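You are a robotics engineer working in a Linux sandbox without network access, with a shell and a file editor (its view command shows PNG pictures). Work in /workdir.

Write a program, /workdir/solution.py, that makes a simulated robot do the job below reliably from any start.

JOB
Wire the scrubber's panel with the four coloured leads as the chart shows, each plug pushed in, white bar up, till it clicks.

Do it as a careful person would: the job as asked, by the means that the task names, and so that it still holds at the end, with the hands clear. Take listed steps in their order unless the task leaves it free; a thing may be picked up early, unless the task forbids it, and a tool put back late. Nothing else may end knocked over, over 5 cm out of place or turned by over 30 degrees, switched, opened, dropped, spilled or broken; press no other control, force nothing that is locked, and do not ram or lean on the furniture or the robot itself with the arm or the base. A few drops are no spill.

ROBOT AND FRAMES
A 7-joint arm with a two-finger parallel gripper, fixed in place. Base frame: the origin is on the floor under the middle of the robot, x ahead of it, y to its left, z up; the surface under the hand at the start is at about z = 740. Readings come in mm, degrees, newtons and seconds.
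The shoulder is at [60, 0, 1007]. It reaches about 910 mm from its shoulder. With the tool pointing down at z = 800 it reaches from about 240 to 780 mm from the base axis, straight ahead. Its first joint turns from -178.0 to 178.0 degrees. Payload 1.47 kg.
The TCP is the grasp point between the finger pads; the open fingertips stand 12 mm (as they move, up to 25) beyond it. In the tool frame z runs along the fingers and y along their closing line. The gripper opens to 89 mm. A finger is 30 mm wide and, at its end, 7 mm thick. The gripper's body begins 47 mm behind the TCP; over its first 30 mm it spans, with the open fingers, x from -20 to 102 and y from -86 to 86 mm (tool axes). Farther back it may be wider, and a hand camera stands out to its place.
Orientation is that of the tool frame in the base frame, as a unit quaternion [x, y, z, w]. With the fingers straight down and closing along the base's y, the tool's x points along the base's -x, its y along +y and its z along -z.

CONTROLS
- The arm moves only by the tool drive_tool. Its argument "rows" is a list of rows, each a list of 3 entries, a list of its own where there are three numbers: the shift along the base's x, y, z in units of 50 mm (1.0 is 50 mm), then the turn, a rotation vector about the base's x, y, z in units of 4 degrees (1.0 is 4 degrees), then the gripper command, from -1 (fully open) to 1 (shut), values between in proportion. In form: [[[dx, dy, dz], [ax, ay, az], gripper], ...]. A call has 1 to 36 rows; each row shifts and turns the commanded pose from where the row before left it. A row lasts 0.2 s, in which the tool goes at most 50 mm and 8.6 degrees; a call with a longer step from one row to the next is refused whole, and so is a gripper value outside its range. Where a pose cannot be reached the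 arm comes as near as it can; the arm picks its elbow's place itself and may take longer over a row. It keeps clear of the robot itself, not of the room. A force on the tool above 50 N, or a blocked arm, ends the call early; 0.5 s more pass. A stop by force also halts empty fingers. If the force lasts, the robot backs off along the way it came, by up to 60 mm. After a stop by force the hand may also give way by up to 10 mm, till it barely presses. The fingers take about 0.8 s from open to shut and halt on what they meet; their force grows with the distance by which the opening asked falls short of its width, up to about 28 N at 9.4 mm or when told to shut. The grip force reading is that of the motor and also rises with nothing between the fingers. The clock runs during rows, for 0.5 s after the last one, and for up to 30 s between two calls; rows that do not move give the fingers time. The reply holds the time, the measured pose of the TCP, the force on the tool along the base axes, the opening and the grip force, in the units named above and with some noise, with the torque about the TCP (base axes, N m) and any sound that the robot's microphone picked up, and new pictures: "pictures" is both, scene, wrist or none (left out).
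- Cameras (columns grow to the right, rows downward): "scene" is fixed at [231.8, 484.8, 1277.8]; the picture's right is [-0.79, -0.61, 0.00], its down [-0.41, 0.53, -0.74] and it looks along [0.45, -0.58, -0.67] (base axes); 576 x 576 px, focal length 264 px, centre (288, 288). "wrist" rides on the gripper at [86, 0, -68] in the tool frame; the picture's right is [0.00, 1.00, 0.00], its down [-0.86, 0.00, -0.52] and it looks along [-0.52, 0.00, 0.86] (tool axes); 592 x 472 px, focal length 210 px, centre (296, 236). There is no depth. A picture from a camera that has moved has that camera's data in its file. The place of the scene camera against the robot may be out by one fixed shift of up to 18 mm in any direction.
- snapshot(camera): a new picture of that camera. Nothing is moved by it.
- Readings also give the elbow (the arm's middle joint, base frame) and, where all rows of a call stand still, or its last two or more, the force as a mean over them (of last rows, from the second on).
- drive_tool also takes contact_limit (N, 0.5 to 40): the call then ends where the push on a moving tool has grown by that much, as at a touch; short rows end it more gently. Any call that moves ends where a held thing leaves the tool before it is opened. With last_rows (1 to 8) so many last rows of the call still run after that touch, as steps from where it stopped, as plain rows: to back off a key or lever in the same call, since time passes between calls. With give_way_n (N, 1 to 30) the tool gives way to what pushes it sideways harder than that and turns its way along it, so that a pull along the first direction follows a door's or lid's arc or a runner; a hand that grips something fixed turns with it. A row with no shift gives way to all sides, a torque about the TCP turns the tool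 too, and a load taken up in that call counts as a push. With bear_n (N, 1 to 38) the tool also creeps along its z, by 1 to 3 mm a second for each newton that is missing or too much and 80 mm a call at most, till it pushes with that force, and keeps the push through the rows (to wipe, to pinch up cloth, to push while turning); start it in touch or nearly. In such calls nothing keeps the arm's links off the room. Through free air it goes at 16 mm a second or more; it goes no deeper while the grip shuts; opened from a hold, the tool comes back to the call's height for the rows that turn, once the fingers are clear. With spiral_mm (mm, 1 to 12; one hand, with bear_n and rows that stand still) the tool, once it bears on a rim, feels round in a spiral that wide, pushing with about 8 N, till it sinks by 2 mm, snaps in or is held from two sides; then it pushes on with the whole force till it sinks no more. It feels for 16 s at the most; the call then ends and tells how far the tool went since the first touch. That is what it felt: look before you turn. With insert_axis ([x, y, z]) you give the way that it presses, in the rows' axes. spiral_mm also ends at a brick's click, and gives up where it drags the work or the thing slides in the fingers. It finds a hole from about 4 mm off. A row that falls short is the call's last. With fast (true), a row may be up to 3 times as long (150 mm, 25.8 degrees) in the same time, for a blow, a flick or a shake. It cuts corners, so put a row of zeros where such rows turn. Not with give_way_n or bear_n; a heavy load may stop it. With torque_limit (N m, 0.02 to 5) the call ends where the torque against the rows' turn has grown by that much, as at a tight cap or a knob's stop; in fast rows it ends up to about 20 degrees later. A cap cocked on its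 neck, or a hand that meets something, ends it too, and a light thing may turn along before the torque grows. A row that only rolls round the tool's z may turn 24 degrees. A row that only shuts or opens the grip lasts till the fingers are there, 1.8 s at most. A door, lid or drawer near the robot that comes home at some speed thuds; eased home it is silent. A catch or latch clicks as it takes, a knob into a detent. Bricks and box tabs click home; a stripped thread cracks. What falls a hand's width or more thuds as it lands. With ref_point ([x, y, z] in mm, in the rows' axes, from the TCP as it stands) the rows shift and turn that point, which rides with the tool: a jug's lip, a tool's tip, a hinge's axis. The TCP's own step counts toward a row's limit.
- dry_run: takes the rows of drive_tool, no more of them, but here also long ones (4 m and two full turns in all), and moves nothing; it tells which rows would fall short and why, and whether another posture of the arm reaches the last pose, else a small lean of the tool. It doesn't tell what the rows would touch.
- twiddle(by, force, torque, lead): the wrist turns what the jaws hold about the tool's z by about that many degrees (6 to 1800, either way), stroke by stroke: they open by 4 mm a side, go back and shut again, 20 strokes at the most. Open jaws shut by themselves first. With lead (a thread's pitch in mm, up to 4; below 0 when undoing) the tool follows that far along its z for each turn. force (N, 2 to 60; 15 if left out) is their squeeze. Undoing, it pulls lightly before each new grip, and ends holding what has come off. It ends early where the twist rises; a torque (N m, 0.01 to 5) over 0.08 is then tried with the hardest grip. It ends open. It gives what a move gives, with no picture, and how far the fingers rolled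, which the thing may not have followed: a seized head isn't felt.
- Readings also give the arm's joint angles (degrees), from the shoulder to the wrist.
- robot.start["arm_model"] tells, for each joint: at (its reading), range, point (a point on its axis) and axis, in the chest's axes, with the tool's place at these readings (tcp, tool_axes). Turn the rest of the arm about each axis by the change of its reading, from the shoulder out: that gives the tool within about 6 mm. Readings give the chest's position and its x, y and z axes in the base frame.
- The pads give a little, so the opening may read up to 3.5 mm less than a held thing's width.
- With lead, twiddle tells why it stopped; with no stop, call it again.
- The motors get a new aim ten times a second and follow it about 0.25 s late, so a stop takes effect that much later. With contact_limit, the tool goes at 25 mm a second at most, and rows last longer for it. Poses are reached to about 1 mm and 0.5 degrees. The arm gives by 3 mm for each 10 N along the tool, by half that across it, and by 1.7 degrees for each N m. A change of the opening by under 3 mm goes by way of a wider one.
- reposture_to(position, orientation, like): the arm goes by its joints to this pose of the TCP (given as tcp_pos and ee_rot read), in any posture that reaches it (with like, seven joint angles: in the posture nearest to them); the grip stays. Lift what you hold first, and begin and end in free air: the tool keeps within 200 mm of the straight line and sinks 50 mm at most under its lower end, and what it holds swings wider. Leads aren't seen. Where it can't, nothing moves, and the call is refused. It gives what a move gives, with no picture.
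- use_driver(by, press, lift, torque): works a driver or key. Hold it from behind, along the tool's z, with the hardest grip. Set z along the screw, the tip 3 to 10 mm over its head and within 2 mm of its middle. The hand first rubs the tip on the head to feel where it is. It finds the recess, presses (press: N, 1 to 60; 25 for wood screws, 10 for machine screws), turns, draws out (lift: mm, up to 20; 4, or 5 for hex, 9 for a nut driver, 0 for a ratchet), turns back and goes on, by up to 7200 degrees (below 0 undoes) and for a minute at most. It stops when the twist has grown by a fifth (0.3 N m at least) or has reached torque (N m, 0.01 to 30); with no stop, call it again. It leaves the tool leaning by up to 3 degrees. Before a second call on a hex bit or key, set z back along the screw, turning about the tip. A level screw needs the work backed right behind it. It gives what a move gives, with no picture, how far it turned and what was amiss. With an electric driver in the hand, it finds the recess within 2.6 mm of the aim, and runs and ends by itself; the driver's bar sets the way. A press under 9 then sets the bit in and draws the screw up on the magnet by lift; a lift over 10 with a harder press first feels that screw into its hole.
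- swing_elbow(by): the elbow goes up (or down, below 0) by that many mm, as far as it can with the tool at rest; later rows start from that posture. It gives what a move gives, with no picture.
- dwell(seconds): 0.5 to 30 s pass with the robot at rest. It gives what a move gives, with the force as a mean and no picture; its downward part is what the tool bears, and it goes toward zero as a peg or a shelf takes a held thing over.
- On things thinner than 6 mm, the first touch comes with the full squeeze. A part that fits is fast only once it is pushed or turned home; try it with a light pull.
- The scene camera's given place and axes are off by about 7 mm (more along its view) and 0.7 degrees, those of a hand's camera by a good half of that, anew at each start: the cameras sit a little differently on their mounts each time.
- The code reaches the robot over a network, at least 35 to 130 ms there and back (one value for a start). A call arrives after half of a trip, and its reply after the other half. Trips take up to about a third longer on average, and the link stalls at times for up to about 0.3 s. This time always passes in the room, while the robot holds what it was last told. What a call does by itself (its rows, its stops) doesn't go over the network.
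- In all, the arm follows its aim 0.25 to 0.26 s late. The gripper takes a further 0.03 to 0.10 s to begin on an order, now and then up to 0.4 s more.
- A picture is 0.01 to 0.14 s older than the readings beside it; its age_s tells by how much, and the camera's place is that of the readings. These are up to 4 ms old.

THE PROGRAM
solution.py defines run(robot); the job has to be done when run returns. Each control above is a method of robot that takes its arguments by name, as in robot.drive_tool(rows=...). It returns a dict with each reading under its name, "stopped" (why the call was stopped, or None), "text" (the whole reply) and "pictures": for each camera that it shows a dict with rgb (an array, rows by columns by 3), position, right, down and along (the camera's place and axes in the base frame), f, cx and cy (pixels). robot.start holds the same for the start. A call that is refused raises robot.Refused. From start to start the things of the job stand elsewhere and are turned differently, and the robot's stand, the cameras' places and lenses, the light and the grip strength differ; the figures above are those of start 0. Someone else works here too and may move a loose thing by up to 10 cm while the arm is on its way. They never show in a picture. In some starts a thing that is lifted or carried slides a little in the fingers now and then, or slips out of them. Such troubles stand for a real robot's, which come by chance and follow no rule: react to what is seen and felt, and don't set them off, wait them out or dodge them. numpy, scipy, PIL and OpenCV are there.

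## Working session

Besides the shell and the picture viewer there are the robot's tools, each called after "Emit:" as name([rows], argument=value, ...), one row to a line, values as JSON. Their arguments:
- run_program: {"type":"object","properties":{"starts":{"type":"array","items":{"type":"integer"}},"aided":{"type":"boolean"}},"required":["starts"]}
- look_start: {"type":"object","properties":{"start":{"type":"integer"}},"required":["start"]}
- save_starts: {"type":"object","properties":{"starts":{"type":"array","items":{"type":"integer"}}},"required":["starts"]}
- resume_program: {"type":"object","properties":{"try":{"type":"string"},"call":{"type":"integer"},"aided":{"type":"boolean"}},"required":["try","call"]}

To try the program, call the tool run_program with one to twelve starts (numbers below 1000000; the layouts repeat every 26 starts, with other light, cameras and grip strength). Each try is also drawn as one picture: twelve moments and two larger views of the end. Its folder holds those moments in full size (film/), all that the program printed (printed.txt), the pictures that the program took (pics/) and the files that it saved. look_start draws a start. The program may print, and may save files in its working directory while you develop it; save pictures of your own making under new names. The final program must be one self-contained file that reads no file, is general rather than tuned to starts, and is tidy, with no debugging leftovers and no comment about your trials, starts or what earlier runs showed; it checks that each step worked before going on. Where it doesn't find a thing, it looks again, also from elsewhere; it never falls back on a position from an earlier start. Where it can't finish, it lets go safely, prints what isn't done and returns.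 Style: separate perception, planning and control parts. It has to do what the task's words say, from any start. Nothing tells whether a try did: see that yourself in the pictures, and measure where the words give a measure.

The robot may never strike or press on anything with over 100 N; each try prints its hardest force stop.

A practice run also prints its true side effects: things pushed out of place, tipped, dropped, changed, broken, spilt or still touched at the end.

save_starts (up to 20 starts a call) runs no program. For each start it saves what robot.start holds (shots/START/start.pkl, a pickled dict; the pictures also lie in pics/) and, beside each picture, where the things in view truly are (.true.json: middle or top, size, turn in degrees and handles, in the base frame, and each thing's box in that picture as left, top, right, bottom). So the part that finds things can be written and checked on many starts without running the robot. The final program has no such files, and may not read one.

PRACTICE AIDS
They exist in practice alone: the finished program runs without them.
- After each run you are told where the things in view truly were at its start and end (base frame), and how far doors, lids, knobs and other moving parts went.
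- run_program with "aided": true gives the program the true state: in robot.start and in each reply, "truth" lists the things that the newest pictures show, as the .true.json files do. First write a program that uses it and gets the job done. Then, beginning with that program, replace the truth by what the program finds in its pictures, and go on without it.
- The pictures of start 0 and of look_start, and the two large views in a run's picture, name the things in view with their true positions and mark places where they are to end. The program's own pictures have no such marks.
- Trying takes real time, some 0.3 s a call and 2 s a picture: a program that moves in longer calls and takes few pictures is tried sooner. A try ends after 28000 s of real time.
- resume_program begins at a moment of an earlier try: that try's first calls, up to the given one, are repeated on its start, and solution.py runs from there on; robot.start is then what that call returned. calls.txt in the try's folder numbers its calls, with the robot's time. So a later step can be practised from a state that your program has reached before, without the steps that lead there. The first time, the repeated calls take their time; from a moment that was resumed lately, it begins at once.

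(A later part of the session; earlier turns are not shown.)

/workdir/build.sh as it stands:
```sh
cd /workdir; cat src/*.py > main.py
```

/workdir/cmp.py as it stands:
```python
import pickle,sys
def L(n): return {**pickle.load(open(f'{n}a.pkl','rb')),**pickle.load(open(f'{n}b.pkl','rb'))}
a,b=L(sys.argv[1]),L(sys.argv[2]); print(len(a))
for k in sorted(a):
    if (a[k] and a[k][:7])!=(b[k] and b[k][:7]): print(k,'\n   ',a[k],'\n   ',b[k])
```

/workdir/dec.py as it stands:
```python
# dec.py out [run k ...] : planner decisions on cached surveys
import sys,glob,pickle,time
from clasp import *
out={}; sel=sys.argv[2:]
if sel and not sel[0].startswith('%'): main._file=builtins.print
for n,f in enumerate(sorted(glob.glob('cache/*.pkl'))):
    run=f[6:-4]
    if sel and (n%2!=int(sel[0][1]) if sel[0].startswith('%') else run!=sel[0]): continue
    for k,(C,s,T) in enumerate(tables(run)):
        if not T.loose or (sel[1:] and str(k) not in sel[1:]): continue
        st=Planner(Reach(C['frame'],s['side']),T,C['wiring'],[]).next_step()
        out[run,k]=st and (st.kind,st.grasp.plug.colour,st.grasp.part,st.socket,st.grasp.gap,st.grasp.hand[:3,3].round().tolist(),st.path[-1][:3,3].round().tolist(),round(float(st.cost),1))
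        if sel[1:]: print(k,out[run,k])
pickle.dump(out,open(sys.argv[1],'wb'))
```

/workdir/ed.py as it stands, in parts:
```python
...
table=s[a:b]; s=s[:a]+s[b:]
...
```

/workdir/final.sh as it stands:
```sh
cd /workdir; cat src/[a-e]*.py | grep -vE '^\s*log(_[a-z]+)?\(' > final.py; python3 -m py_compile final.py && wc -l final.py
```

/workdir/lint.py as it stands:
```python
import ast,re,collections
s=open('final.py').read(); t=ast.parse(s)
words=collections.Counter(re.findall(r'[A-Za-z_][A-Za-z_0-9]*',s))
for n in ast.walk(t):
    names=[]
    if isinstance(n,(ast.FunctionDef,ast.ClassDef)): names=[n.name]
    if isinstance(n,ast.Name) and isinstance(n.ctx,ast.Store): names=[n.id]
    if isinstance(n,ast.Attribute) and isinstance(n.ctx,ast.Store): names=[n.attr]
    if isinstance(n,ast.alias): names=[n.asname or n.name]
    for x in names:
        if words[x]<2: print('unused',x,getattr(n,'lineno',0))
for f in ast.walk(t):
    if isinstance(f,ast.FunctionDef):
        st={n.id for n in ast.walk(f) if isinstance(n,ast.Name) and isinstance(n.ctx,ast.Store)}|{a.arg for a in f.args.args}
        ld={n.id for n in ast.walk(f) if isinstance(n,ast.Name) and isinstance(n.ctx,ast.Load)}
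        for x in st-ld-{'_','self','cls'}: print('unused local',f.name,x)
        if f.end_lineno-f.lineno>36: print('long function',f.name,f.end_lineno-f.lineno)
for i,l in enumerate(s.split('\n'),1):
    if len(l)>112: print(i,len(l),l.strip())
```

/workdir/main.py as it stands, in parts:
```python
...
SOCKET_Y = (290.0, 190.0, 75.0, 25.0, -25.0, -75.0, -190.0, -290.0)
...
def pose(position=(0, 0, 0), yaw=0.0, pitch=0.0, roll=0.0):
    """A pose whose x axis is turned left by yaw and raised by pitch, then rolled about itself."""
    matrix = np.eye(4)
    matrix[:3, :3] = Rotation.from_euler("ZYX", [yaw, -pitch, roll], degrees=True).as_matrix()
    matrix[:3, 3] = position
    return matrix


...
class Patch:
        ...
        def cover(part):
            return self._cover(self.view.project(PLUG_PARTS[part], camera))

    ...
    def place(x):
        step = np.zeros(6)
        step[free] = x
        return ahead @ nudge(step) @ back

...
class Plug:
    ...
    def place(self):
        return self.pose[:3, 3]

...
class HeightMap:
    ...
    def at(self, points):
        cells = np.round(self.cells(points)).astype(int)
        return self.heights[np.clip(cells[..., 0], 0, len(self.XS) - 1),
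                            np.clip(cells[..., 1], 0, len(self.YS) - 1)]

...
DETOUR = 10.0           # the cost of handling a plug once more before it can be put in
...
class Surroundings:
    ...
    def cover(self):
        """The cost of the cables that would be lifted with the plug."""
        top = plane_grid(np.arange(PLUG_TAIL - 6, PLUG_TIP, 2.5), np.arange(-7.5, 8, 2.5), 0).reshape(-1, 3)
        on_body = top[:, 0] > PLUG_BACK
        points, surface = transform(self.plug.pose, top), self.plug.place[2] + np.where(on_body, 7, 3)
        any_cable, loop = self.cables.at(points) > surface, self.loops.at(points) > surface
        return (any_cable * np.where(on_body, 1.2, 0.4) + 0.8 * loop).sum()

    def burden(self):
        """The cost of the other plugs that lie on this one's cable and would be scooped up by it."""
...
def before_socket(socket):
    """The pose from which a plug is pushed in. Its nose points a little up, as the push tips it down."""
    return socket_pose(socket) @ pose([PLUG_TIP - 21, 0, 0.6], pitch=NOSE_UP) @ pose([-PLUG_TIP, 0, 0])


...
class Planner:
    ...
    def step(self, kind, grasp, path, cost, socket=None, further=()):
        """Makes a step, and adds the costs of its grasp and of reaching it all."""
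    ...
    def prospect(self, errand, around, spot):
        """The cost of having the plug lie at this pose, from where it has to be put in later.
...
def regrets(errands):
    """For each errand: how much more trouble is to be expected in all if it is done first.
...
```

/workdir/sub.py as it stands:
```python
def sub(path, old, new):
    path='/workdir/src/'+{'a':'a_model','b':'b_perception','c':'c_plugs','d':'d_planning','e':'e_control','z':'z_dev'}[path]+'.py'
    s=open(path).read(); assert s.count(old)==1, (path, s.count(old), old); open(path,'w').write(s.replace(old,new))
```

View /workdir/v/a.png

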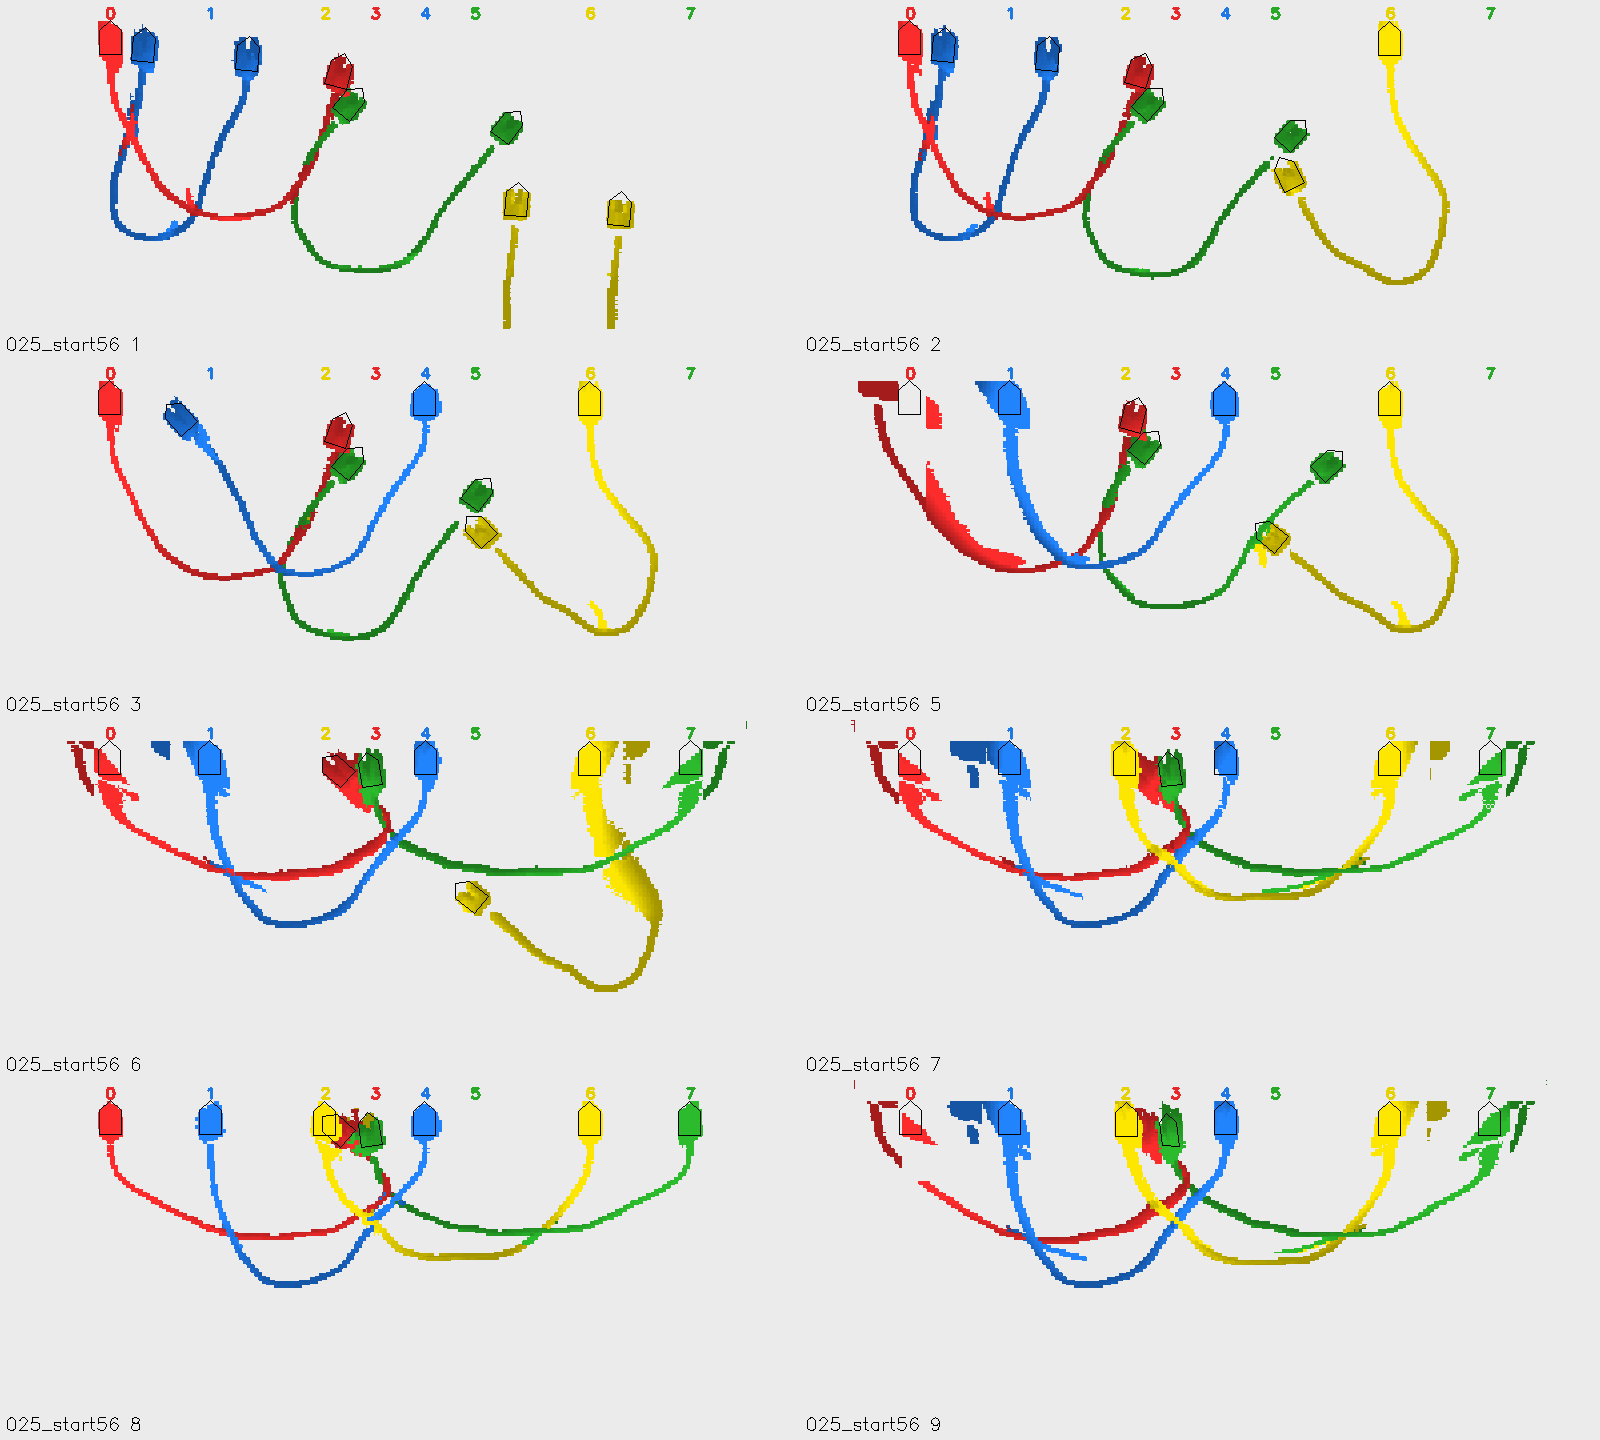

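```bash
cd /workdir && export OMP_NUM_THREADS=1 && grep -n "class Table" -A22 src/c_plugs.py; grep -n "def read_table" -A28 src/c_plugs.py; sed -n 1,60p src/a_model.py
```

```text
481:class Table:
482-    """All that one look along the panel has shown."""
483-    leads: dict         # colour: HeightMap
484-    loose: list         # plugs on the table
485-    seated: dict        # socket: the plug in it
486-
487-    def anchored(self, colour):
488-        """Whether both ends of this lead are in their sockets."""
489-        return sum(plug.colour == colour for plug in self.seated.values()) == 2
490-
491-
492-def read_table(views, wiring, before):
493-    """What these views show; a socket that is not in sight stays as it was before."""
494-    seated = {socket: plug for socket, plug in {**before.seated, **find_seated(views, wiring)}.items() if plug}
495-    loose = []
496-    for colour in COLOURS:
497-        count = sum(wanted == colour and socket not in seated for socket, wanted in enumerate(wiring))
498-        loose += find_plugs(views, colour, count, seated, before.loose) if count else []
499-    return Table(map_leads(views), loose, seated)
492:def read_table(views, wiring, before):
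493-    """What these views show; a socket that is not in sight stays as it was before."""
494-    seated = {socket: plug for socket, plug in {**before.seated, **find_seated(views, wiring)}.items() if plug}
495-    loose = []
496-    for colour in COLOURS:
497-        count = sum(wanted == colour and socket not in seated for socket, wanted in enumerate(wiring))
498-        loose += find_plugs(views, colour, count, seated, before.loose) if count else []
499-    return Table(map_leads(views), loose, seated)
"""Wires the scrubber's panel as its chart shows.

The file has four parts: the shapes of the things, perception, planning and control.
Lengths are in mm, angles in degrees, and a pose is a 4 x 4 matrix.

Panel frame: the origin is on the table under the middle of the sockets' fronts; x points into
the sockets, y to the left, z up.
Plug frame: the origin is the plug's middle; x points along its nose, z to its white bar.
"""
import contextlib
import copy
import functools
import itertools
from dataclasses import dataclass, replace

import cv2
import numpy as np
from scipy import ndimage
from scipy.optimize import least_squares
from scipy.spatial.transform import Rotation

# ======================================================================================
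# Shapes
# ======================================================================================

TABLE_Z = 740.0
SHOULDER = np.array([60.0, 0.0, 1007.0])

SOCKET_NAMES = ("PUMP", "VALVE", "1", "2", "3", "4", "FLOAT", "HOURS")
SOCKET_Y = (290.0, 190.0, 75.0, 25.0, -25.0, -75.0, -190.0, -290.0)
SOCKET_Z = 40.0
LABEL_X = 14.0
TABLE_FRONT, TABLE_HALF_WIDTH = -300.0, 615.0

# The leads' colours, as red, green and blue relative to the table's colour.
COLOURS = {
    "red": np.array([1.10, 0.37, 0.39]),
    "yellow": np.array([1.30, 1.15, 0.38]),
    "green": np.array([0.35, 0.90, 0.59]),
    "blue": np.array([0.33, 0.55, 1.20]),
}

# A plug's body has a nose in front, and behind it a boot from which the cable comes.
PLUG_TIP, PLUG_FRONT, PLUG_BACK, PLUG_TAIL = 23.0, 12.0, -14.0, -23.0
PLUG_HALF_WIDTH, PLUG_HALF_HEIGHT = 10.5, 8.0
CABLE_LENGTH = 390.0
CABLE_STEP = 6.0
STIFF_LENGTH = 165.0    # so far from its plug, a cable still takes it along sideways

FULL_GAP = 89.0
FINGER_HALF_WIDTH, FINGER_THICKNESS, FINGER_LENGTH = 15.0, 7.0, 25.0


def pose(position=(0, 0, 0), yaw=0.0, pitch=0.0, roll=0.0):
    """A pose whose x axis is turned left by yaw and raised by pitch, then rolled about itself."""
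    matrix = np.eye(4)
    matrix[:3, :3] = Rotation.from_euler("ZYX", [yaw, -pitch, roll], degrees=True).as_matrix()
    matrix[:3, 3] = position
    return matrix
```

```bash
cd /workdir && export OMP_NUM_THREADS=1 && cat > ch7.py <<'E'
from sub import sub
sub('d','''        """The leads that lie across this plug's cable."""''','''        """The colours of the leads that lie across this plug's cable."""''')
sub('d','''        return [lead for lead in self.table.leads.values() if (lead.at(near).max(axis=1) > own + 1).any()]

    def tangle(self, goal):
        """The cost of winding the cable round several leads, as the plug is carried back over them."""
        way = np.linspace(self.plug.place, goal[:3, 3], 120)
        count = sum(lead.at(way).any() for lead in self.overlying) if self.plug.place[2] < 20 else 0
        return 1.5 * DETOUR * max(0, count - 1)
''','''        return [colour for colour, lead in self.table.leads.items()
                if self.plug.place[2] < 20 and (lead.at(near).max(axis=1) > own + 1).any()]

    def passed(self, goal):
        """Those of the overlying leads that the plug passes on its straight way to this pose."""
        way = np.linspace(self.plug.place, goal[:3, 3], 120)
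        return {colour for colour in self.overlying if self.table.leads[colour].at(way).any()}
''')
sub('d','''class Planner:
''','''def apart(wiring, one, other):
    """Whether the leads of these two colours need not cross once they are in."""
    order = [colour for colour in wiring if colour in (one, other)]
    return one != other and order[0] != order[2]


class Planner:
''')
sub('d','''    def insertion(self, around, grasps, socket):
''','''    def tangle(self, errand, colours):
        """The cost of carrying a plug back over these leads, which hooks its cable round them.

        A single hook does no harm where the two leads cross in the end anyway.
        """
        count = sum(3 if apart(self.wiring, colour, errand.plug.colour) else 1 for colour in colours)
        return 1.5 * DETOUR * max(0, count - 1)

    def insertion(self, around, grasps, socket):
''')
sub('d','''        steps = []
        for turn, length in itertools.product(range(-90, 91, 30), (45, 75, 105, 150)) if grasps else ():
''','''        steps, in_the_way = [], around.passed(before_socket(errand.socket))
        for turn, length in itertools.product(range(-90, 91, 30), (45, 75, 105, 150)) if grasps else ():
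''')
sub('d','''            outlook = self.prospect(errand, around, spot) + 0.02 * abs(turn) + 0.01 * length
''','''            outlook = self.prospect(errand, around, spot) + 0.02 * abs(turn) + 0.01 * length
            outlook += 2 * self.tangle(errand, in_the_way - around.passed(spot))
''')
sub('d','''            lay.cost += around.cover() + around.burden() + around.tangle(lay.path[-1])
''','''            hooked = around.passed(lay.path[-1]) | around.passed(before_socket(errand.socket))
            lay.cost += around.cover() + around.burden() + 2 * self.tangle(errand, hooked)
''')
sub('d','''zip(errands, regrets(errands)):''','''zip(errands, regrets(errands, self.wiring)):''')
sub('d','''                step.cost += regret + around.cover() + around.burden() + around.tangle(step.path[-1])
''','''                step.cost += regret + around.cover() + around.burden()
                step.cost += self.tangle(errand, around.passed(before_socket(errand.socket)))
''')
sub('d','''def regrets(errands):''','''def regrets(errands, wiring):''')
sub('d','''    along, and where a cable comes to lie across a plug that has yet to be taken.
''','''    along, and where a cable comes to lie across a plug that has yet to be taken, or fences it in.
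''')
sub('d','''        gaps = [np.linalg.norm(course - errand.plug.place[:2], axis=1).min() for errand in errands]
        return DETOUR * (1.8 if second or first.anchored else 1.0) * np.exp(-(np.array(gaps) / 30) ** 2)
''','''        costs = []
        for errand in errands:
            way = np.linspace(errand.plug.place[:2], [-60, SOCKET_Y[errand.socket]], 40)
            gaps = np.linalg.norm(way[:, None] - course, axis=2).min(axis=1)
            covered = (1.8 if second or first.anchored else 1.0) * np.exp(-(gaps[0] / 30) ** 2)
            fenced = apart(wiring, errand.plug.colour, first.plug.colour) and gaps.min() < 8
            costs.append(DETOUR * max(covered, 2.0 * fenced))
        return costs
''')
E
python3 ch7.py && sh build.sh && (python3 dec.py /dev/null 029_start91 0 1 2 3 4 | grep -v "^         drag" | cut -c1-170) && (python3 dec.py /dev/null 025_start56 0 1 2 3 | grep -v "^         drag" | cut -c1-170)
```

```text
      option red 0 regret 0.0 cover 0.0 burden 0.0 0.0
      option red 3 regret 22.0 cover 0.0 burden 0.0 0.5
      option yellow 2 regret 1.1 cover 0.0 burden 0.0 0.5
      option yellow 6 regret 36.2 cover 0.0 burden 0.0 10.9
      option green 5 regret 14.2 cover 0.0 burden 0.0 0.0
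      option green 7 regret 7.5 cover 0.0 burden 0.0 0.5
      option blue 1 regret 33.4 cover 0.0 burden 0.0 0.0
      option blue 4 regret 6.8 cover 0.0 burden 0.0 0.0
0 ('insert', 'red', 'body', 0, 36.0, [-111.0, 7.0, 26.0], [-39.0, 290.0, 57.0], 0.0)
      option red 3 regret 12.5 cover 0.0 burden 0.0 None
      option yellow 2 regret 1.9 cover 0.0 burden 0.0 0.5
      option yellow 6 regret 38.1 cover 0.0 burden 0.0 6.7
      option green 5 regret 0.0 cover 0.0 burden 12.0 1.0
      option green 7 regret 10.4 cover 0.0 burden 11.0 0.5
      option blue 1 regret 28.1 cover 0.0 burden 0.0 0.0
      option blue 4 regret 1.8 cover 2.4 burden 0.0 35.7
1 ('insert', 'yellow', 'body', 2, 36.0, [-42.0, -271.0, 26.0], [-39.0, 75.0, 57.0], 2.4)
      option red 3 regret 13.1 cover 0.0 burden 0.0 7.6
      option yellow 6 regret 23.8 cover 0.0 burden 0.0 0.7
      option green 5 regret 0.0 cover 0.0 burden 12.0 None
      option green 7 regret 0.0 cover 3.6 burden 12.0 23.7
      option blue 1 regret 29.0 cover 0.0 burden 0.0 0.0
      option blue 4 regret 2.7 cover 2.4 burden 0.0 37.1
      remedy green 5 ('drag', 'body', 8.2)
      remedy green 7 ('drag', 'cable', 12.1)
2 ('drag', 'green', 'body', None, 36.0, [-62.0, -37.0, 26.0], [-50.0, 6.0, 28.0], 14.9)
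      option red 3 regret 20.6 cover 0.0 burden 0.0 None
      option yellow 6 regret 19.0 cover 0.0 burden 0.0 3.1
      option green 5 regret 0.0 cover 0.0 burden 0.0 None
      option green 7 regret 0.0 cover 1.6 burden 0.0 31.6
      option blue 1 regret 33.1 cover 0.0 burden 0.0 0.0
      option blue 4 regret 20.0 cover 0.0 burden 0.0 0.0
      remedy green 5 ('lay', 'body', 3.7)
3 ('lay', 'green', 'body', None, 36.0, [-48.0, 7.0, 26.0], [-67.0, -75.0, 28.0], 12.2)
      option red 3 regret 9.1 cover 0.0 burden 0.0 0.5
      option yellow 6 regret 20.7 cover 0.0 burden 0.0 2.3
      option green 5 regret 0.0 cover 0.0 burden 0.0 7.3
      option green 7 regret 0.0 cover 0.0 burden 0.0 16.8
      option blue 1 regret 24.6 cover 0.0 burden 0.0 0.0
4 ('insert', 'red', 'body', 3, 36.0, [-105.0, -43.0, 26.0], [-39.0, 25.0, 57.0], 9.6)
      option red 0 regret 0.0 cover 0.0 burden 0.0 0.0
      option red 3 regret 1.3 cover 0.0 burden 0.0 0.0
      option yellow 2 regret 10.0 cover 0.0 burden 0.0 1.5
      option yellow 6 regret 1.4 cover 0.0 burden 0.0 0.0
      option green 5 regret 1.4 cover 0.0 burden 0.0 0.0
      option green 7 regret 1.5 cover 0.0 burden 0.0 4.8
      option blue 1 regret 7.0 cover 0.0 burden 0.0 0.0
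      option blue 4 regret 29.3 cover 0.0 burden 0.0 0.0
0 ('insert', 'red', 'body', 0, 36.0, [-124.0, 152.0, 26.0], [-39.0, 290.0, 58.0], 0.0)
      option red 3 regret 23.9 cover 0.4 burden 0.0 None
      option yellow 2 regret 19.2 cover 0.0 burden 0.0 0.0
      option yellow 6 regret 0.0 cover 0.0 burden 0.0 0.0
      option green 5 regret 0.0 cover 2.4 burden 0.0 None
      option green 7 regret 0.2 cover 0.0 burden 0.0 4.8
      option blue 1 regret 0.0 cover 0.0 burden 0.0 None
      option blue 4 regret 20.0 cover 0.0 burden 0.0 0.0
1 ('insert', 'yellow', 'body', 6, 36.0, [-189.0, -219.0, 26.0], [-39.0, -190.0, 57.0], 0.0)
      option red 3 regret 23.9 cover 0.0 burden 0.0 None
      option yellow 2 regret 30.4 cover 0.0 burden 0.0 0.0
      option green 5 regret 2.4 cover 0.0 burden 0.0 None
      option green 7 regret 0.0 cover 0.0 burden 0.0 None
      option blue 1 regret 0.0 cover 0.0 burden 0.0 None
      option blue 4 regret 20.0 cover 0.0 burden 0.0 0.0
      remedy green 7 ('lay', 'body', 3.6)
2 ('lay', 'green', 'body', None, 36.0, [-102.0, -94.0, 26.0], [-66.0, -144.0, 28.0], 12.2)
      option red 3 regret 20.0 cover 0.0 burden 0.0 None
      option yellow 2 regret 30.2 cover 0.0 burden 0.0 0.0
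      option green 5 regret 10.6 cover 1.2 burden 0.0 None
      option green 7 regret 0.0 cover 0.0 burden 0.0 None
      option blue 1 regret 20.2 cover 0.0 burden 0.0 9.3
      remedy green 7 ('lay', 'body', 3.6)
3 ('lay', 'green', 'body', None, 36.0, [-101.0, -80.0, 26.0], [-66.0, -144.0, 28.0], 12.2)
```

```bash
cd /workdir && export OMP_NUM_THREADS=1 && (python3 dec.py d3a.pkl %0 & python3 dec.py d3b.pkl %1; wait) && python3 cmp.py d2 d3
```

```text
423
('020_start28', 5) 
    ('insert', 'blue', 'body', 1, 36.0, [-125.0, 212.0, 28.0], [-43.0, 190.0, 58.0], 16.8) 
    ('drag', 'green', 'cable', None, 22.0, [-172.0, -128.0, 25.0], [-159.0, -202.0, 26.0], 17.8)
('020_start30', 2) 
    ('insert', 'blue', 'body', 4, 36.0, [-34.0, 153.0, 26.0], [-39.0, -25.0, 58.0], 0.2) 
    ('insert', 'green', 'body', 7, 36.0, [-107.0, -100.0, 29.0], [-45.0, -290.0, 60.0], 5.4)
('020_start30', 4) 
    ('drag', 'blue', 'cable', None, 22.0, [-58.0, 179.0, 25.0], [-85.0, 143.0, 26.0], 13.8) 
    ('insert', 'yellow', 'body', 2, 36.0, [-158.0, -88.0, 26.0], [-44.0, 75.0, 57.0], 14.6)
('020_start30', 5) 
    ('insert', 'blue', 'body', 1, 36.0, [-62.0, 170.0, 26.0], [-39.0, 190.0, 57.0], 0.5) 
    ('insert', 'yellow', 'body', 2, 36.0, [-155.0, -84.0, 26.0], [-39.0, 75.0, 57.0], 14.2)
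('020_start39', 5) 
    ('lay', 'red', 'body', None, 25.0, [-67.0, -92.0, 55.0], [-64.0, 33.0, 32.0], 17.5) 
    ('lay', 'red', 'body', None, 26.0, [-67.0, -92.0, 55.0], [-64.0, 33.0, 32.0], 17.8)
('020_start51', 4) 
    ('insert', 'green', 'body', 5, 36.0, [-118.0, 35.0, 40.0], [-40.0, -75.0, 61.0], 3.6) 
    ('insert', 'yellow', 'body', 6, 36.0, [-222.0, -286.0, 26.0], [-39.0, -190.0, 58.0], 13.2)
('025_start54', 4) 
    ('insert', 'blue', 'body', 4, 36.0, [-78.0, 265.0, 26.0], [-39.0, -25.0, 57.0], 8.4) 
    ('drag', 'green', 'body', None, 27.0, [-45.0, -7.0, 28.0], [-77.0, -74.0, 29.0], 18.9)
('025_start54', 5) 
    ('insert', 'blue', 'body', 1, 36.0, [-124.0, 216.0, 28.0], [-43.0, 190.0, 59.0], 9.7) 
    ('drag', 'green', 'cable', None, 22.0, [-158.0, -139.0, 25.0], [-204.0, -234.0, 26.0], 20.5)
('025_start56', 2) 
    ('insert', 'blue', 'body', 4, 36.0, [-34.0, 153.0, 26.0], [-39.0, -25.0, 57.0], 0.1) 
    ('lay', 'green', 'body', None, 36.0, [-102.0, -94.0, 26.0], [-66.0, -144.0, 28.0], 12.2)
('025_start56', 3) 
    ('insert', 'blue', 'body', 1, 36.0, [-43.0, 207.0, 30.0], [-52.0, 190.0, 60.0], 9.7) 
    ('lay', 'green', 'body', None, 36.0, [-101.0, -80.0, 26.0], [-66.0, -144.0, 28.0], 12.2)
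('025_start65', 6) 
    ('lay', 'red', 'body', None, 25.0, [-81.0, -84.0, 46.0], [-96.0, 105.0, 32.0], 12.8) 
    ('lay', 'red', 'body', None, 26.0, [-81.0, -84.0, 46.0], [-96.0, 105.0, 32.0], 12.8)
('025_start65', 7) 
    ('lay', 'red', 'body', None, 25.0, [-81.0, 114.0, 35.0], [-87.0, 156.0, 36.0], 18.9) 
    ('drag', 'red', 'cable', None, 22.0, [-110.0, 109.0, 27.0], [-142.0, 140.0, 28.0], 19.8)
('025_start77', 3) 
    ('insert', 'green', 'body', 7, 36.0, [-94.0, -149.0, 28.0], [-43.0, -290.0, 59.0], 6.2) 
    ('insert', 'yellow', 'body', 2, 36.0, [-184.0, -192.0, 26.0], [-39.0, 75.0, 57.0], 11.5)
('025_start92', 11) 
    ('lay', 'green', 'body', None, 30.0, [-101.0, -43.0, 66.0], [-66.0, -91.0, 39.0], 16.4) 
    ('lay', 'green', 'body', None, 31.0, [-112.0, -51.0, 61.0], [-80.0, -91.0, 40.0], 17.0)
('025_start92', 12) 
    ('lay', 'green', 'body', None, 30.0, [-97.0, -48.0, 57.0], [-68.0, -116.0, 36.0], 11.3) 
    ('lay', 'green', 'body', None, 31.0, [-97.0, -48.0, 57.0], [-68.0, -116.0, 36.0], 11.6)
('025_start92', 14) 
    ('lay', 'green', 'body', None, 30.0, [-118.0, -30.0, 61.0], [-66.0, -118.0, 39.0], 12.4) 
    ('lay', 'green', 'body', None, 31.0, [-118.0, -30.0, 61.0], [-66.0, -118.0, 39.0], 12.4)
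('026_start31', 5) 
    ('insert', 'blue', 'body', 1, 36.0, [-111.0, 238.0, 26.0], [-39.0, 190.0, 57.0], 7.6) 
    ('lay', 'yellow', 'body', None, 36.0, [-161.0, -200.0, 26.0], [-75.0, -159.0, 28.0], 17.9)
('026_start42', 6) 
    ('drag', 'blue', 'cable', None, 22.0, [-173.0, 117.0, 25.0], [-181.0, 43.0, 26.0], 19.2) 
    ('drag', 'green', 'cable', None, 14.0, [-134.0, -156.0, 25.0], [-171.0, -302.0, 26.0], 26.2)
```

```bash
cd /workdir && cp -r src src_v9 && sh build.sh && cp main.py solution.py && sh final.sh && python3 lint.py
```

```text
1983 final.py
long function regrets 40
long function draw 37
```

Emit:
run_program(starts=[106,132,82,108,117,143,129,83,109,144,94,155], aided=false)

```text
start 106: the program ran to its end; ended at 934 s after 481 calls; force stops 0; side effects: none; picture: runs/031_start106/film.png
truly, at the start (base frame, mm): red lead middle [314.0, 355.0, 743.0]; red plug middle [314.0, 482.0, 748.0], turned -112.0 degrees; red plug middle [409.0, 439.0, 748.0], turned -114.0 degrees; blue lead middle [171.0, 505.0, 743.0]; blue plug middle [182.0, 631.0, 748.0], turned -119.0 degrees; blue plug middle [273.0, 580.0, 748.0], turned -115.0 degrees; yellow lead middle [550.0, 144.0, 743.0]; yellow plug middle [648.0, 225.0, 748.0], turned -170.0 degrees; yellow plug middle [675.0, 124.0, 748.0], turned -166.0 degrees; green lead middle [393.0, 348.0, 745.0]; green plug middle [495.0, 422.0, 748.0], turned -128.0 degrees; green plug middle [515.0, 320.0, 748.0], turned -30.0 degrees
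truly, at the end (base frame, mm): red lead middle [379.0, 469.0, 773.0]; red plug middle [299.0, 636.0, 780.0], turned 170.0 degrees; red plug middle [485.0, 449.0, 779.0], turned 55.0 degrees; blue lead middle [367.0, 437.0, 762.0]; blue plug middle [368.0, 566.0, 780.0], turned 109.0 degrees; blue plug middle [521.0, 415.0, 780.0], turned -50.0 degrees; yellow lead middle [482.0, 321.0, 768.0]; yellow plug middle [450.0, 486.0, 780.0], turned 132.0 degrees; yellow plug middle [637.0, 298.0, 781.0], turned -164.0 degrees; green lead middle [550.0, 294.0, 773.0]; green plug middle [554.0, 380.0, 780.0], turned -15.0 degrees; green plug middle [708.0, 228.0, 780.0], turned -59.0 degrees
Setback with a red plug: the arm was stopped: stopped in row 9: the force on the tool changed by as much as was asked; the commanded pose now lies on the row's line, as far along as the tool got
Setback with a red plug: the arm was stopped: stopped in row 5: the force on the tool changed by as much as was asked; the commanded pose now lies on the row's line, as far along as the tool got
All eight plugs are home.

start 132: the program ran to its end; ended at 1279 s after 670 calls; force stops 0; side effects: none; picture: runs/031_start132/film.png
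truly, at the start (base frame, mm): red lead middle [314.0, 355.0, 743.0]; red plug middle [314.0, 482.0, 748.0], turned -112.0 degrees; red plug middle [409.0, 439.0, 748.0], turned -114.0 degrees; blue lead middle [171.0, 505.0, 743.0]; blue plug middle [182.0, 631.0, 748.0], turned -119.0 degrees; blue plug middle [273.0, 580.0, 748.0], turned -115.0 degrees; yellow lead middle [550.0, 144.0, 743.0]; yellow plug middle [648.0, 225.0, 748.0], turned -170.0 degrees; yellow plug middle [675.0, 124.0, 748.0], turned -166.0 degrees; green lead middle [393.0, 348.0, 745.0]; green plug middle [495.0, 422.0, 748.0], turned -128.0 degrees; green plug middle [515.0, 320.0, 748.0], turned -30.0 degrees
truly, at the end (base frame, mm): blue plug middle [521.0, 415.0, 780.0], turned -138.0 degrees; yellow lead middle [478.0, 325.0, 759.0]; yellow plug middle [638.0, 298.0, 780.0], turned -118.0 degrees; green lead middle [559.0, 230.0, 759.0]; green plug middle [556.0, 379.0, 779.0], turned 42.0 degrees; green plug middle [708.0, 228.0, 780.0], turned 129.0 degrees
Setback with a red plug: out of reach
Setback with a red plug: the plug has slid too far in the fingers
Setback with a red plug: the fingers did not close squarely on the plug's body alone
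All eight plugs are home.

start 82: the program ran to its end; ended at 872 s after 462 calls; force stops 0; side effects: none; picture: runs/031_start82/film.png
truly, at the start (base frame, mm): red lead middle [451.0, 167.0, 745.0]; red plug middle [425.0, 290.0, 748.0], turned -48.0 degrees; red plug middle [527.0, 269.0, 748.0], turned -114.0 degrees; blue lead middle [359.0, 333.0, 743.0]; blue plug middle [424.0, 432.0, 748.0], turned 40.0 degrees; blue plug middle [491.0, 353.0, 748.0], turned 13.0 degrees; yellow lead middle [523.0, -54.0, 742.0]; yellow plug middle [578.0, 60.0, 748.0], turned -166.0 degrees; yellow plug middle [645.0, -20.0, 748.0], turned -140.0 degrees; green lead middle [503.0, 102.0, 745.0]; green plug middle [573.0, 207.0, 749.0], turned -150.0 degrees; green plug middle [630.0, 118.0, 748.0], turned -168.0 degrees
truly, at the end (base frame, mm): red lead middle [435.0, 301.0, 763.0]; red plug middle [592.0, 274.0, 780.0], turned -57.0 degrees; blue lead middle [472.0, 249.0, 761.0]; blue plug middle [627.0, 238.0, 780.0], turned 123.0 degrees; yellow lead middle [587.0, 146.0, 759.0]; yellow plug middle [557.0, 309.0, 780.0], turned -43.0 degrees; yellow plug middle [744.0, 122.0, 780.0], turned 129.0 degrees; green lead middle [665.0, 54.0, 759.0]; green plug middle [663.0, 203.0, 780.0], turned 137.0 degrees; green plug middle [814.0, 51.0, 780.0], turned 136.0 degrees
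Setback with a green plug: the fingers did not close squarely on the plug's cable alone
All eight plugs are home.

start 108: the program ran to its end; ended at 985 s after 585 calls; force stops 0; side effects: none; picture: runs/031_start108/film.png
truly, at the start (base frame, mm): red lead middle [451.0, 167.0, 745.0]; red plug middle [425.0, 290.0, 748.0], turned -48.0 degrees; red plug middle [527.0, 269.0, 748.0], turned -114.0 degrees; blue lead middle [359.0, 333.0, 743.0]; blue plug middle [424.0, 432.0, 748.0], turned 40.0 degrees; blue plug middle [491.0, 353.0, 748.0], turned 13.0 degrees; yellow lead middle [523.0, -54.0, 742.0]; yellow plug middle [578.0, 60.0, 748.0], turned -166.0 degrees; yellow plug middle [645.0, -20.0, 748.0], turned -140.0 degrees; green lead middle [503.0, 102.0, 745.0]; green plug middle [573.0, 207.0, 749.0], turned -150.0 degrees; green plug middle [630.0, 118.0, 748.0], turned -168.0 degrees
truly, at the end (base frame, mm): red lead middle [443.0, 294.0, 767.0]; red plug middle [405.0, 461.0, 780.0], turned -50.0 degrees; red plug middle [592.0, 274.0, 780.0], turned -35.0 degrees; blue lead middle [468.0, 260.0, 763.0]; blue plug middle [475.0, 390.0, 780.0], turned 52.0 degrees; blue plug middle [627.0, 238.0, 780.0], turned 17.0 degrees; yellow lead middle [587.0, 145.0, 761.0]; yellow plug middle [557.0, 309.0, 780.0], turned 136.0 degrees; yellow plug middle [744.0, 122.0, 780.0], turned 111.0 degrees; green lead middle [660.0, 58.0, 758.0]; green plug middle [663.0, 203.0, 780.0], turned 110.0 degrees; green plug middle [814.0, 50.0, 778.0], turned 42.0 degrees
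Setback with a green plug: the arm was stopped: stopped in row 5: the force on the tool changed by as much as was asked; the commanded pose now lies on the row's line, as far along as the tool got
Setback with a green plug: the plug is not home
Setback with a green plug: the plug is not home
Setback with a green plug: the plug is not home
Setback with a green plug: the plug is not home
No picture from there: out of reach
No picture from there: out of reach
Not done: the plug in socket HOURS may not be home.

start 117: the program ran to its end; ended at 849 s after 409 calls; force stops 0; side effects: none; picture: runs/031_start117/film.png
truly, at the start (base frame, mm): red lead middle [411.0, 180.0, 745.0]; red plug middle [433.0, 302.0, 748.0], turned -93.0 degrees; red plug middle [521.0, 246.0, 748.0], turned 66.0 degrees; blue lead middle [201.0, 336.0, 743.0]; blue plug middle [175.0, 460.0, 748.0], turned -101.0 degrees; blue plug middle [277.0, 437.0, 748.0], turned -98.0 degrees; yellow lead middle [691.0, 29.0, 743.0]; yellow plug middle [677.0, 155.0, 748.0], turned -113.0 degrees; yellow plug middle [776.0, 122.0, 748.0], turned -126.0 degrees; green lead middle [422.0, 175.0, 743.0]; green plug middle [494.0, 299.0, 748.0], turned 81.0 degrees; green plug middle [545.0, 166.0, 748.0], turned -161.0 degrees
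truly, at the end (base frame, mm): red lead middle [331.0, 401.0, 763.0]; red plug middle [299.0, 567.0, 780.0], turned -35.0 degrees; red plug middle [486.0, 380.0, 780.0], turned 95.0 degrees; blue lead middle [365.0, 368.0, 763.0]; blue plug middle [369.0, 496.0, 780.0], turned 27.0 degrees; blue plug middle [521.0, 344.0, 780.0], turned 99.0 degrees; yellow lead middle [470.0, 264.0, 765.0]; yellow plug middle [450.0, 415.0, 780.0], turned 73.0 degrees; yellow plug middle [638.0, 227.0, 779.0], turned 47.0 degrees; green lead middle [559.0, 160.0, 759.0]; green plug middle [556.0, 309.0, 780.0], turned 134.0 degrees; green plug middle [708.0, 157.0, 780.0], turned 152.0 degrees
All eight plugs are home.

start 143: the program ran to its end; ended at 1105 s after 535 calls; force stops 0; side effects: none; picture: runs/031_start143/film.png
truly, at the start (base frame, mm): red lead middle [411.0, 180.0, 745.0]; red plug middle [433.0, 302.0, 748.0], turned -93.0 degrees; red plug middle [521.0, 246.0, 748.0], turned 66.0 degrees; blue lead middle [201.0, 336.0, 743.0]; blue plug middle [175.0, 460.0, 748.0], turned -101.0 degrees; blue plug middle [277.0, 437.0, 748.0], turned -98.0 degrees; yellow lead middle [691.0, 29.0, 743.0]; yellow plug middle [677.0, 155.0, 748.0], turned -113.0 degrees; yellow plug middle [776.0, 122.0, 748.0], turned -126.0 degrees; green lead middle [422.0, 175.0, 743.0]; green plug middle [494.0, 299.0, 748.0], turned 81.0 degrees; green plug middle [545.0, 166.0, 748.0], turned -161.0 degrees
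truly, at the end (base frame, mm): red lead middle [326.0, 406.0, 761.0]; red plug middle [299.0, 567.0, 780.0], turned -28.0 degrees; red plug middle [486.0, 379.0, 781.0], turned -130.0 degrees; blue lead middle [372.0, 347.0, 760.0]; blue plug middle [369.0, 496.0, 780.0], turned 10.0 degrees; blue plug middle [521.0, 344.0, 780.0], turned -78.0 degrees; yellow lead middle [484.0, 248.0, 760.0]; yellow plug middle [450.0, 414.0, 779.0], turned 61.0 degrees; yellow plug middle [635.0, 227.0, 780.0], turned -129.0 degrees; green lead middle [558.0, 161.0, 760.0]; green plug middle [556.0, 309.0, 781.0], turned -157.0 degrees; green plug middle [709.0, 157.0, 780.0], turned -42.0 degrees
Setback with a red plug: the arm could not go on from the grasp
Setback with a green plug: the arm was stopped: stopped in row 7: the force on the tool changed by as much as was asked; the commanded pose now lies on the row's line, as far along as the tool got
Setback with a green plug: something is under the fingers
Setback with a red plug: the arm could not go on from the grasp
All eight plugs are home.

start 129: the program ran to its end; ended at 598 s after 289 calls; force stops 0; side effects: none; picture: runs/031_start129/film.png
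truly, at the start (base frame, mm): red lead middle [452.0, 287.0, 743.0]; red plug middle [522.0, 390.0, 748.0], turned -124.0 degrees; red plug middle [578.0, 302.0, 748.0], turned -136.0 degrees; blue lead middle [334.0, 407.0, 743.0]; blue plug middle [388.0, 521.0, 748.0], turned -140.0 degrees; blue plug middle [456.0, 442.0, 748.0], turned -135.0 degrees; yellow lead middle [472.0, 56.0, 742.0]; yellow plug middle [562.0, 139.0, 749.0], turned -162.0 degrees; yellow plug middle [599.0, 49.0, 748.0], turned -169.0 degrees; green lead middle [481.0, 179.0, 745.0]; green plug middle [498.0, 310.0, 749.0], turned -120.0 degrees; green plug middle [594.0, 236.0, 748.0], turned -115.0 degrees
truly, at the end (base frame, mm): red lead middle [371.0, 435.0, 766.0]; red plug middle [334.0, 602.0, 780.0], turned -44.0 degrees; red plug middle [521.0, 415.0, 780.0], turned 133.0 degrees; blue lead middle [398.0, 399.0, 761.0]; blue plug middle [404.0, 532.0, 780.0], turned 25.0 degrees; blue plug middle [556.0, 380.0, 780.0], turned 7.0 degrees; yellow lead middle [511.0, 290.0, 766.0]; yellow plug middle [486.0, 450.0, 780.0], turned -18.0 degrees; yellow plug middle [673.0, 263.0, 780.0], turned 90.0 degrees; green lead middle [594.0, 196.0, 759.0]; green plug middle [592.0, 344.0, 780.0], turned 134.0 degrees; green plug middle [744.0, 192.0, 780.0], turned -170.0 degrees
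All eight plugs are home.

start 83: the program ran to its end; ended at 800 s after 400 calls; force stops 0; side effects: none; picture: runs/031_start83/film.png
truly, at the start (base frame, mm): red lead middle [394.0, 291.0, 743.0]; red plug middle [415.0, 415.0, 748.0], turned -120.0 degrees; red plug middle [501.0, 358.0, 748.0], turned -119.0 degrees; blue lead middle [300.0, 437.0, 743.0]; blue plug middle [285.0, 562.0, 748.0], turned -107.0 degrees; blue plug middle [384.0, 531.0, 748.0], turned -103.0 degrees; yellow lead middle [543.0, 1.0, 742.0]; yellow plug middle [574.0, 123.0, 748.0], turned -127.0 degrees; yellow plug middle [655.0, 59.0, 748.0], turned -77.0 degrees; green lead middle [505.0, 117.0, 743.0]; green plug middle [497.0, 228.0, 748.0], turned 68.0 degrees; green plug middle [600.0, 213.0, 748.0], turned 61.0 degrees
truly, at the end (base frame, mm): red lead middle [398.0, 407.0, 758.0]; red plug middle [369.0, 567.0, 780.0], turned -27.0 degrees; red plug middle [556.0, 380.0, 780.0], turned -11.0 degrees; blue lead middle [441.0, 348.0, 760.0]; blue plug middle [440.0, 496.0, 780.0], turned -22.0 degrees; blue plug middle [592.0, 344.0, 780.0], turned -56.0 degrees; yellow lead middle [546.0, 254.0, 762.0]; yellow plug middle [521.0, 415.0, 778.0], turned 44.0 degrees; yellow plug middle [708.0, 228.0, 780.0], turned -164.0 degrees; green lead middle [620.0, 173.0, 760.0]; green plug middle [627.0, 309.0, 780.0], turned 67.0 degrees; green plug middle [779.0, 157.0, 780.0], turned 133.0 degrees
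All eight plugs are home.

start 109: the program ran to its end; ended at 806 s after 395 calls; force stops 0; side effects: none; picture: runs/031_start109/film.png
truly, at the start (base frame, mm): red lead middle [394.0, 291.0, 743.0]; red plug middle [415.0, 415.0, 748.0], turned -120.0 degrees; red plug middle [501.0, 358.0, 748.0], turned -119.0 degrees; blue lead middle [300.0, 437.0, 743.0]; blue plug middle [285.0, 562.0, 748.0], turned -107.0 degrees; blue plug middle [384.0, 531.0, 748.0], turned -103.0 degrees; yellow lead middle [543.0, 1.0, 742.0]; yellow plug middle [574.0, 123.0, 748.0], turned -127.0 degrees; yellow plug middle [655.0, 59.0, 748.0], turned -77.0 degrees; green lead middle [505.0, 117.0, 743.0]; green plug middle [497.0, 228.0, 748.0], turned 68.0 degrees; green plug middle [600.0, 213.0, 748.0], turned 61.0 degrees
truly, at the end (base frame, mm): red lead middle [396.0, 408.0, 759.0]; red plug middle [369.0, 567.0, 780.0], turned 125.0 degrees; red plug middle [556.0, 380.0, 780.0], turned 108.0 degrees; blue lead middle [442.0, 346.0, 762.0]; blue plug middle [440.0, 496.0, 780.0], turned -134.0 degrees; blue plug middle [591.0, 344.0, 781.0], turned -135.0 degrees; yellow lead middle [550.0, 252.0, 760.0]; yellow plug middle [521.0, 415.0, 780.0], turned 144.0 degrees; yellow plug middle [708.0, 228.0, 780.0], turned -172.0 degrees; green lead middle [622.0, 169.0, 760.0]; green plug middle [627.0, 309.0, 780.0], turned 154.0 degrees; green plug middle [778.0, 157.0, 780.0], turned -32.0 degrees
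All eight plugs are home.

start 144: the program ran to its end; ended at 718 s after 363 calls; force stops 0; side effects: none; picture: runs/031_start144/film.png
truly, at the start (base frame, mm): red lead middle [429.0, -158.0, 743.0]; red plug middle [538.0, -93.0, 748.0], turned -170.0 degrees; red plug middle [550.0, -196.0, 748.0], turned -169.0 degrees; blue lead middle [468.0, 188.0, 743.0]; blue plug middle [594.0, 191.0, 748.0], turned 157.0 degrees; blue plug middle [554.0, 95.0, 748.0], turned 162.0 degrees; yellow lead middle [315.0, -410.0, 743.0]; yellow plug middle [440.0, -391.0, 748.0], turned 138.0 degrees; yellow plug middle [412.0, -491.0, 748.0], turned 175.0 degrees; green lead middle [385.0, -321.0, 743.0]; green plug middle [488.0, -275.0, 748.0], turned 4.0 degrees; green plug middle [508.0, -377.0, 748.0], turned -32.0 degrees
truly, at the end (base frame, mm): red lead middle [467.0, -43.0, 764.0]; red plug middle [562.0, 90.0, 780.0], turned -12.0 degrees; red plug middle [562.0, -175.0, 780.0], turned -101.0 degrees; blue lead middle [458.0, -119.0, 760.0]; blue plug middle [562.0, -10.0, 780.0], turned -123.0 degrees; blue plug middle [562.0, -225.0, 780.0], turned -137.0 degrees; yellow lead middle [473.0, -267.0, 768.0]; yellow plug middle [562.0, -125.0, 780.0], turned 107.0 degrees; yellow plug middle [562.0, -390.0, 780.0], turned 140.0 degrees; green lead middle [459.0, -374.0, 760.0]; green plug middle [562.0, -275.0, 780.0], turned 92.0 degrees; green plug middle [562.0, -490.0, 780.0], turned -119.0 degrees
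All eight plugs are home.

start 94: the program ran to its end; ended at 683 s after 334 calls; force stops 0; side effects: none; picture: runs/031_start94/film.png
truly, at the start (base frame, mm): red lead middle [275.0, 291.0, 743.0]; red plug middle [345.0, 396.0, 748.0], turned -145.0 degrees; red plug middle [400.0, 308.0, 748.0], turned -143.0 degrees; blue lead middle [200.0, 420.0, 743.0]; blue plug middle [256.0, 533.0, 748.0], turned -141.0 degrees; blue plug middle [322.0, 452.0, 748.0], turned -136.0 degrees; yellow lead middle [524.0, 84.0, 743.0]; yellow plug middle [610.0, 177.0, 748.0], turned -162.0 degrees; yellow plug middle [651.0, 81.0, 748.0], turned -158.0 degrees; green lead middle [424.0, 240.0, 743.0]; green plug middle [524.0, 318.0, 748.0], turned 13.0 degrees; green plug middle [547.0, 216.0, 748.0], turned 13.0 degrees
truly, at the end (base frame, mm): red lead middle [326.0, 405.0, 763.0]; red plug middle [298.0, 567.0, 780.0], turned -2.0 degrees; red plug middle [486.0, 380.0, 780.0], turned -4.0 degrees; blue lead middle [372.0, 346.0, 760.0]; blue plug middle [369.0, 496.0, 780.0], turned 95.0 degrees; blue plug middle [521.0, 344.0, 780.0], turned -14.0 degrees; yellow lead middle [477.0, 254.0, 763.0]; yellow plug middle [450.0, 415.0, 780.0], turned -46.0 degrees; yellow plug middle [638.0, 228.0, 780.0], turned -151.0 degrees; green lead middle [559.0, 160.0, 759.0]; green plug middle [556.0, 309.0, 780.0], turned 108.0 degrees; green plug middle [708.0, 157.0, 780.0], turned 127.0 degrees
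All eight plugs are home.

start 155: the program ran to its end; ended at 588 s after 276 calls; force stops 0; side effects: none; picture: runs/031_start155/film.png
truly, at the start (base frame, mm): red lead middle [452.0, 287.0, 743.0]; red plug middle [522.0, 390.0, 748.0], turned -124.0 degrees; red plug middle [578.0, 302.0, 748.0], turned -136.0 degrees; blue lead middle [334.0, 407.0, 743.0]; blue plug middle [388.0, 521.0, 748.0], turned -140.0 degrees; blue plug middle [456.0, 442.0, 748.0], turned -135.0 degrees; yellow lead middle [472.0, 56.0, 742.0]; yellow plug middle [562.0, 139.0, 749.0], turned -162.0 degrees; yellow plug middle [599.0, 49.0, 748.0], turned -169.0 degrees; green lead middle [481.0, 179.0, 745.0]; green plug middle [498.0, 310.0, 749.0], turned -120.0 degrees; green plug middle [594.0, 236.0, 748.0], turned -115.0 degrees
truly, at the end (base frame, mm): red lead middle [371.0, 435.0, 766.0]; red plug middle [334.0, 602.0, 780.0], turned 140.0 degrees; red plug middle [521.0, 415.0, 780.0], turned -84.0 degrees; blue lead middle [398.0, 399.0, 761.0]; blue plug middle [405.0, 531.0, 780.0], turned 16.0 degrees; blue plug middle [556.0, 380.0, 780.0], turned 123.0 degrees; yellow lead middle [510.0, 289.0, 770.0]; yellow plug middle [486.0, 450.0, 780.0], turned 116.0 degrees
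All eight plugs are home.
```

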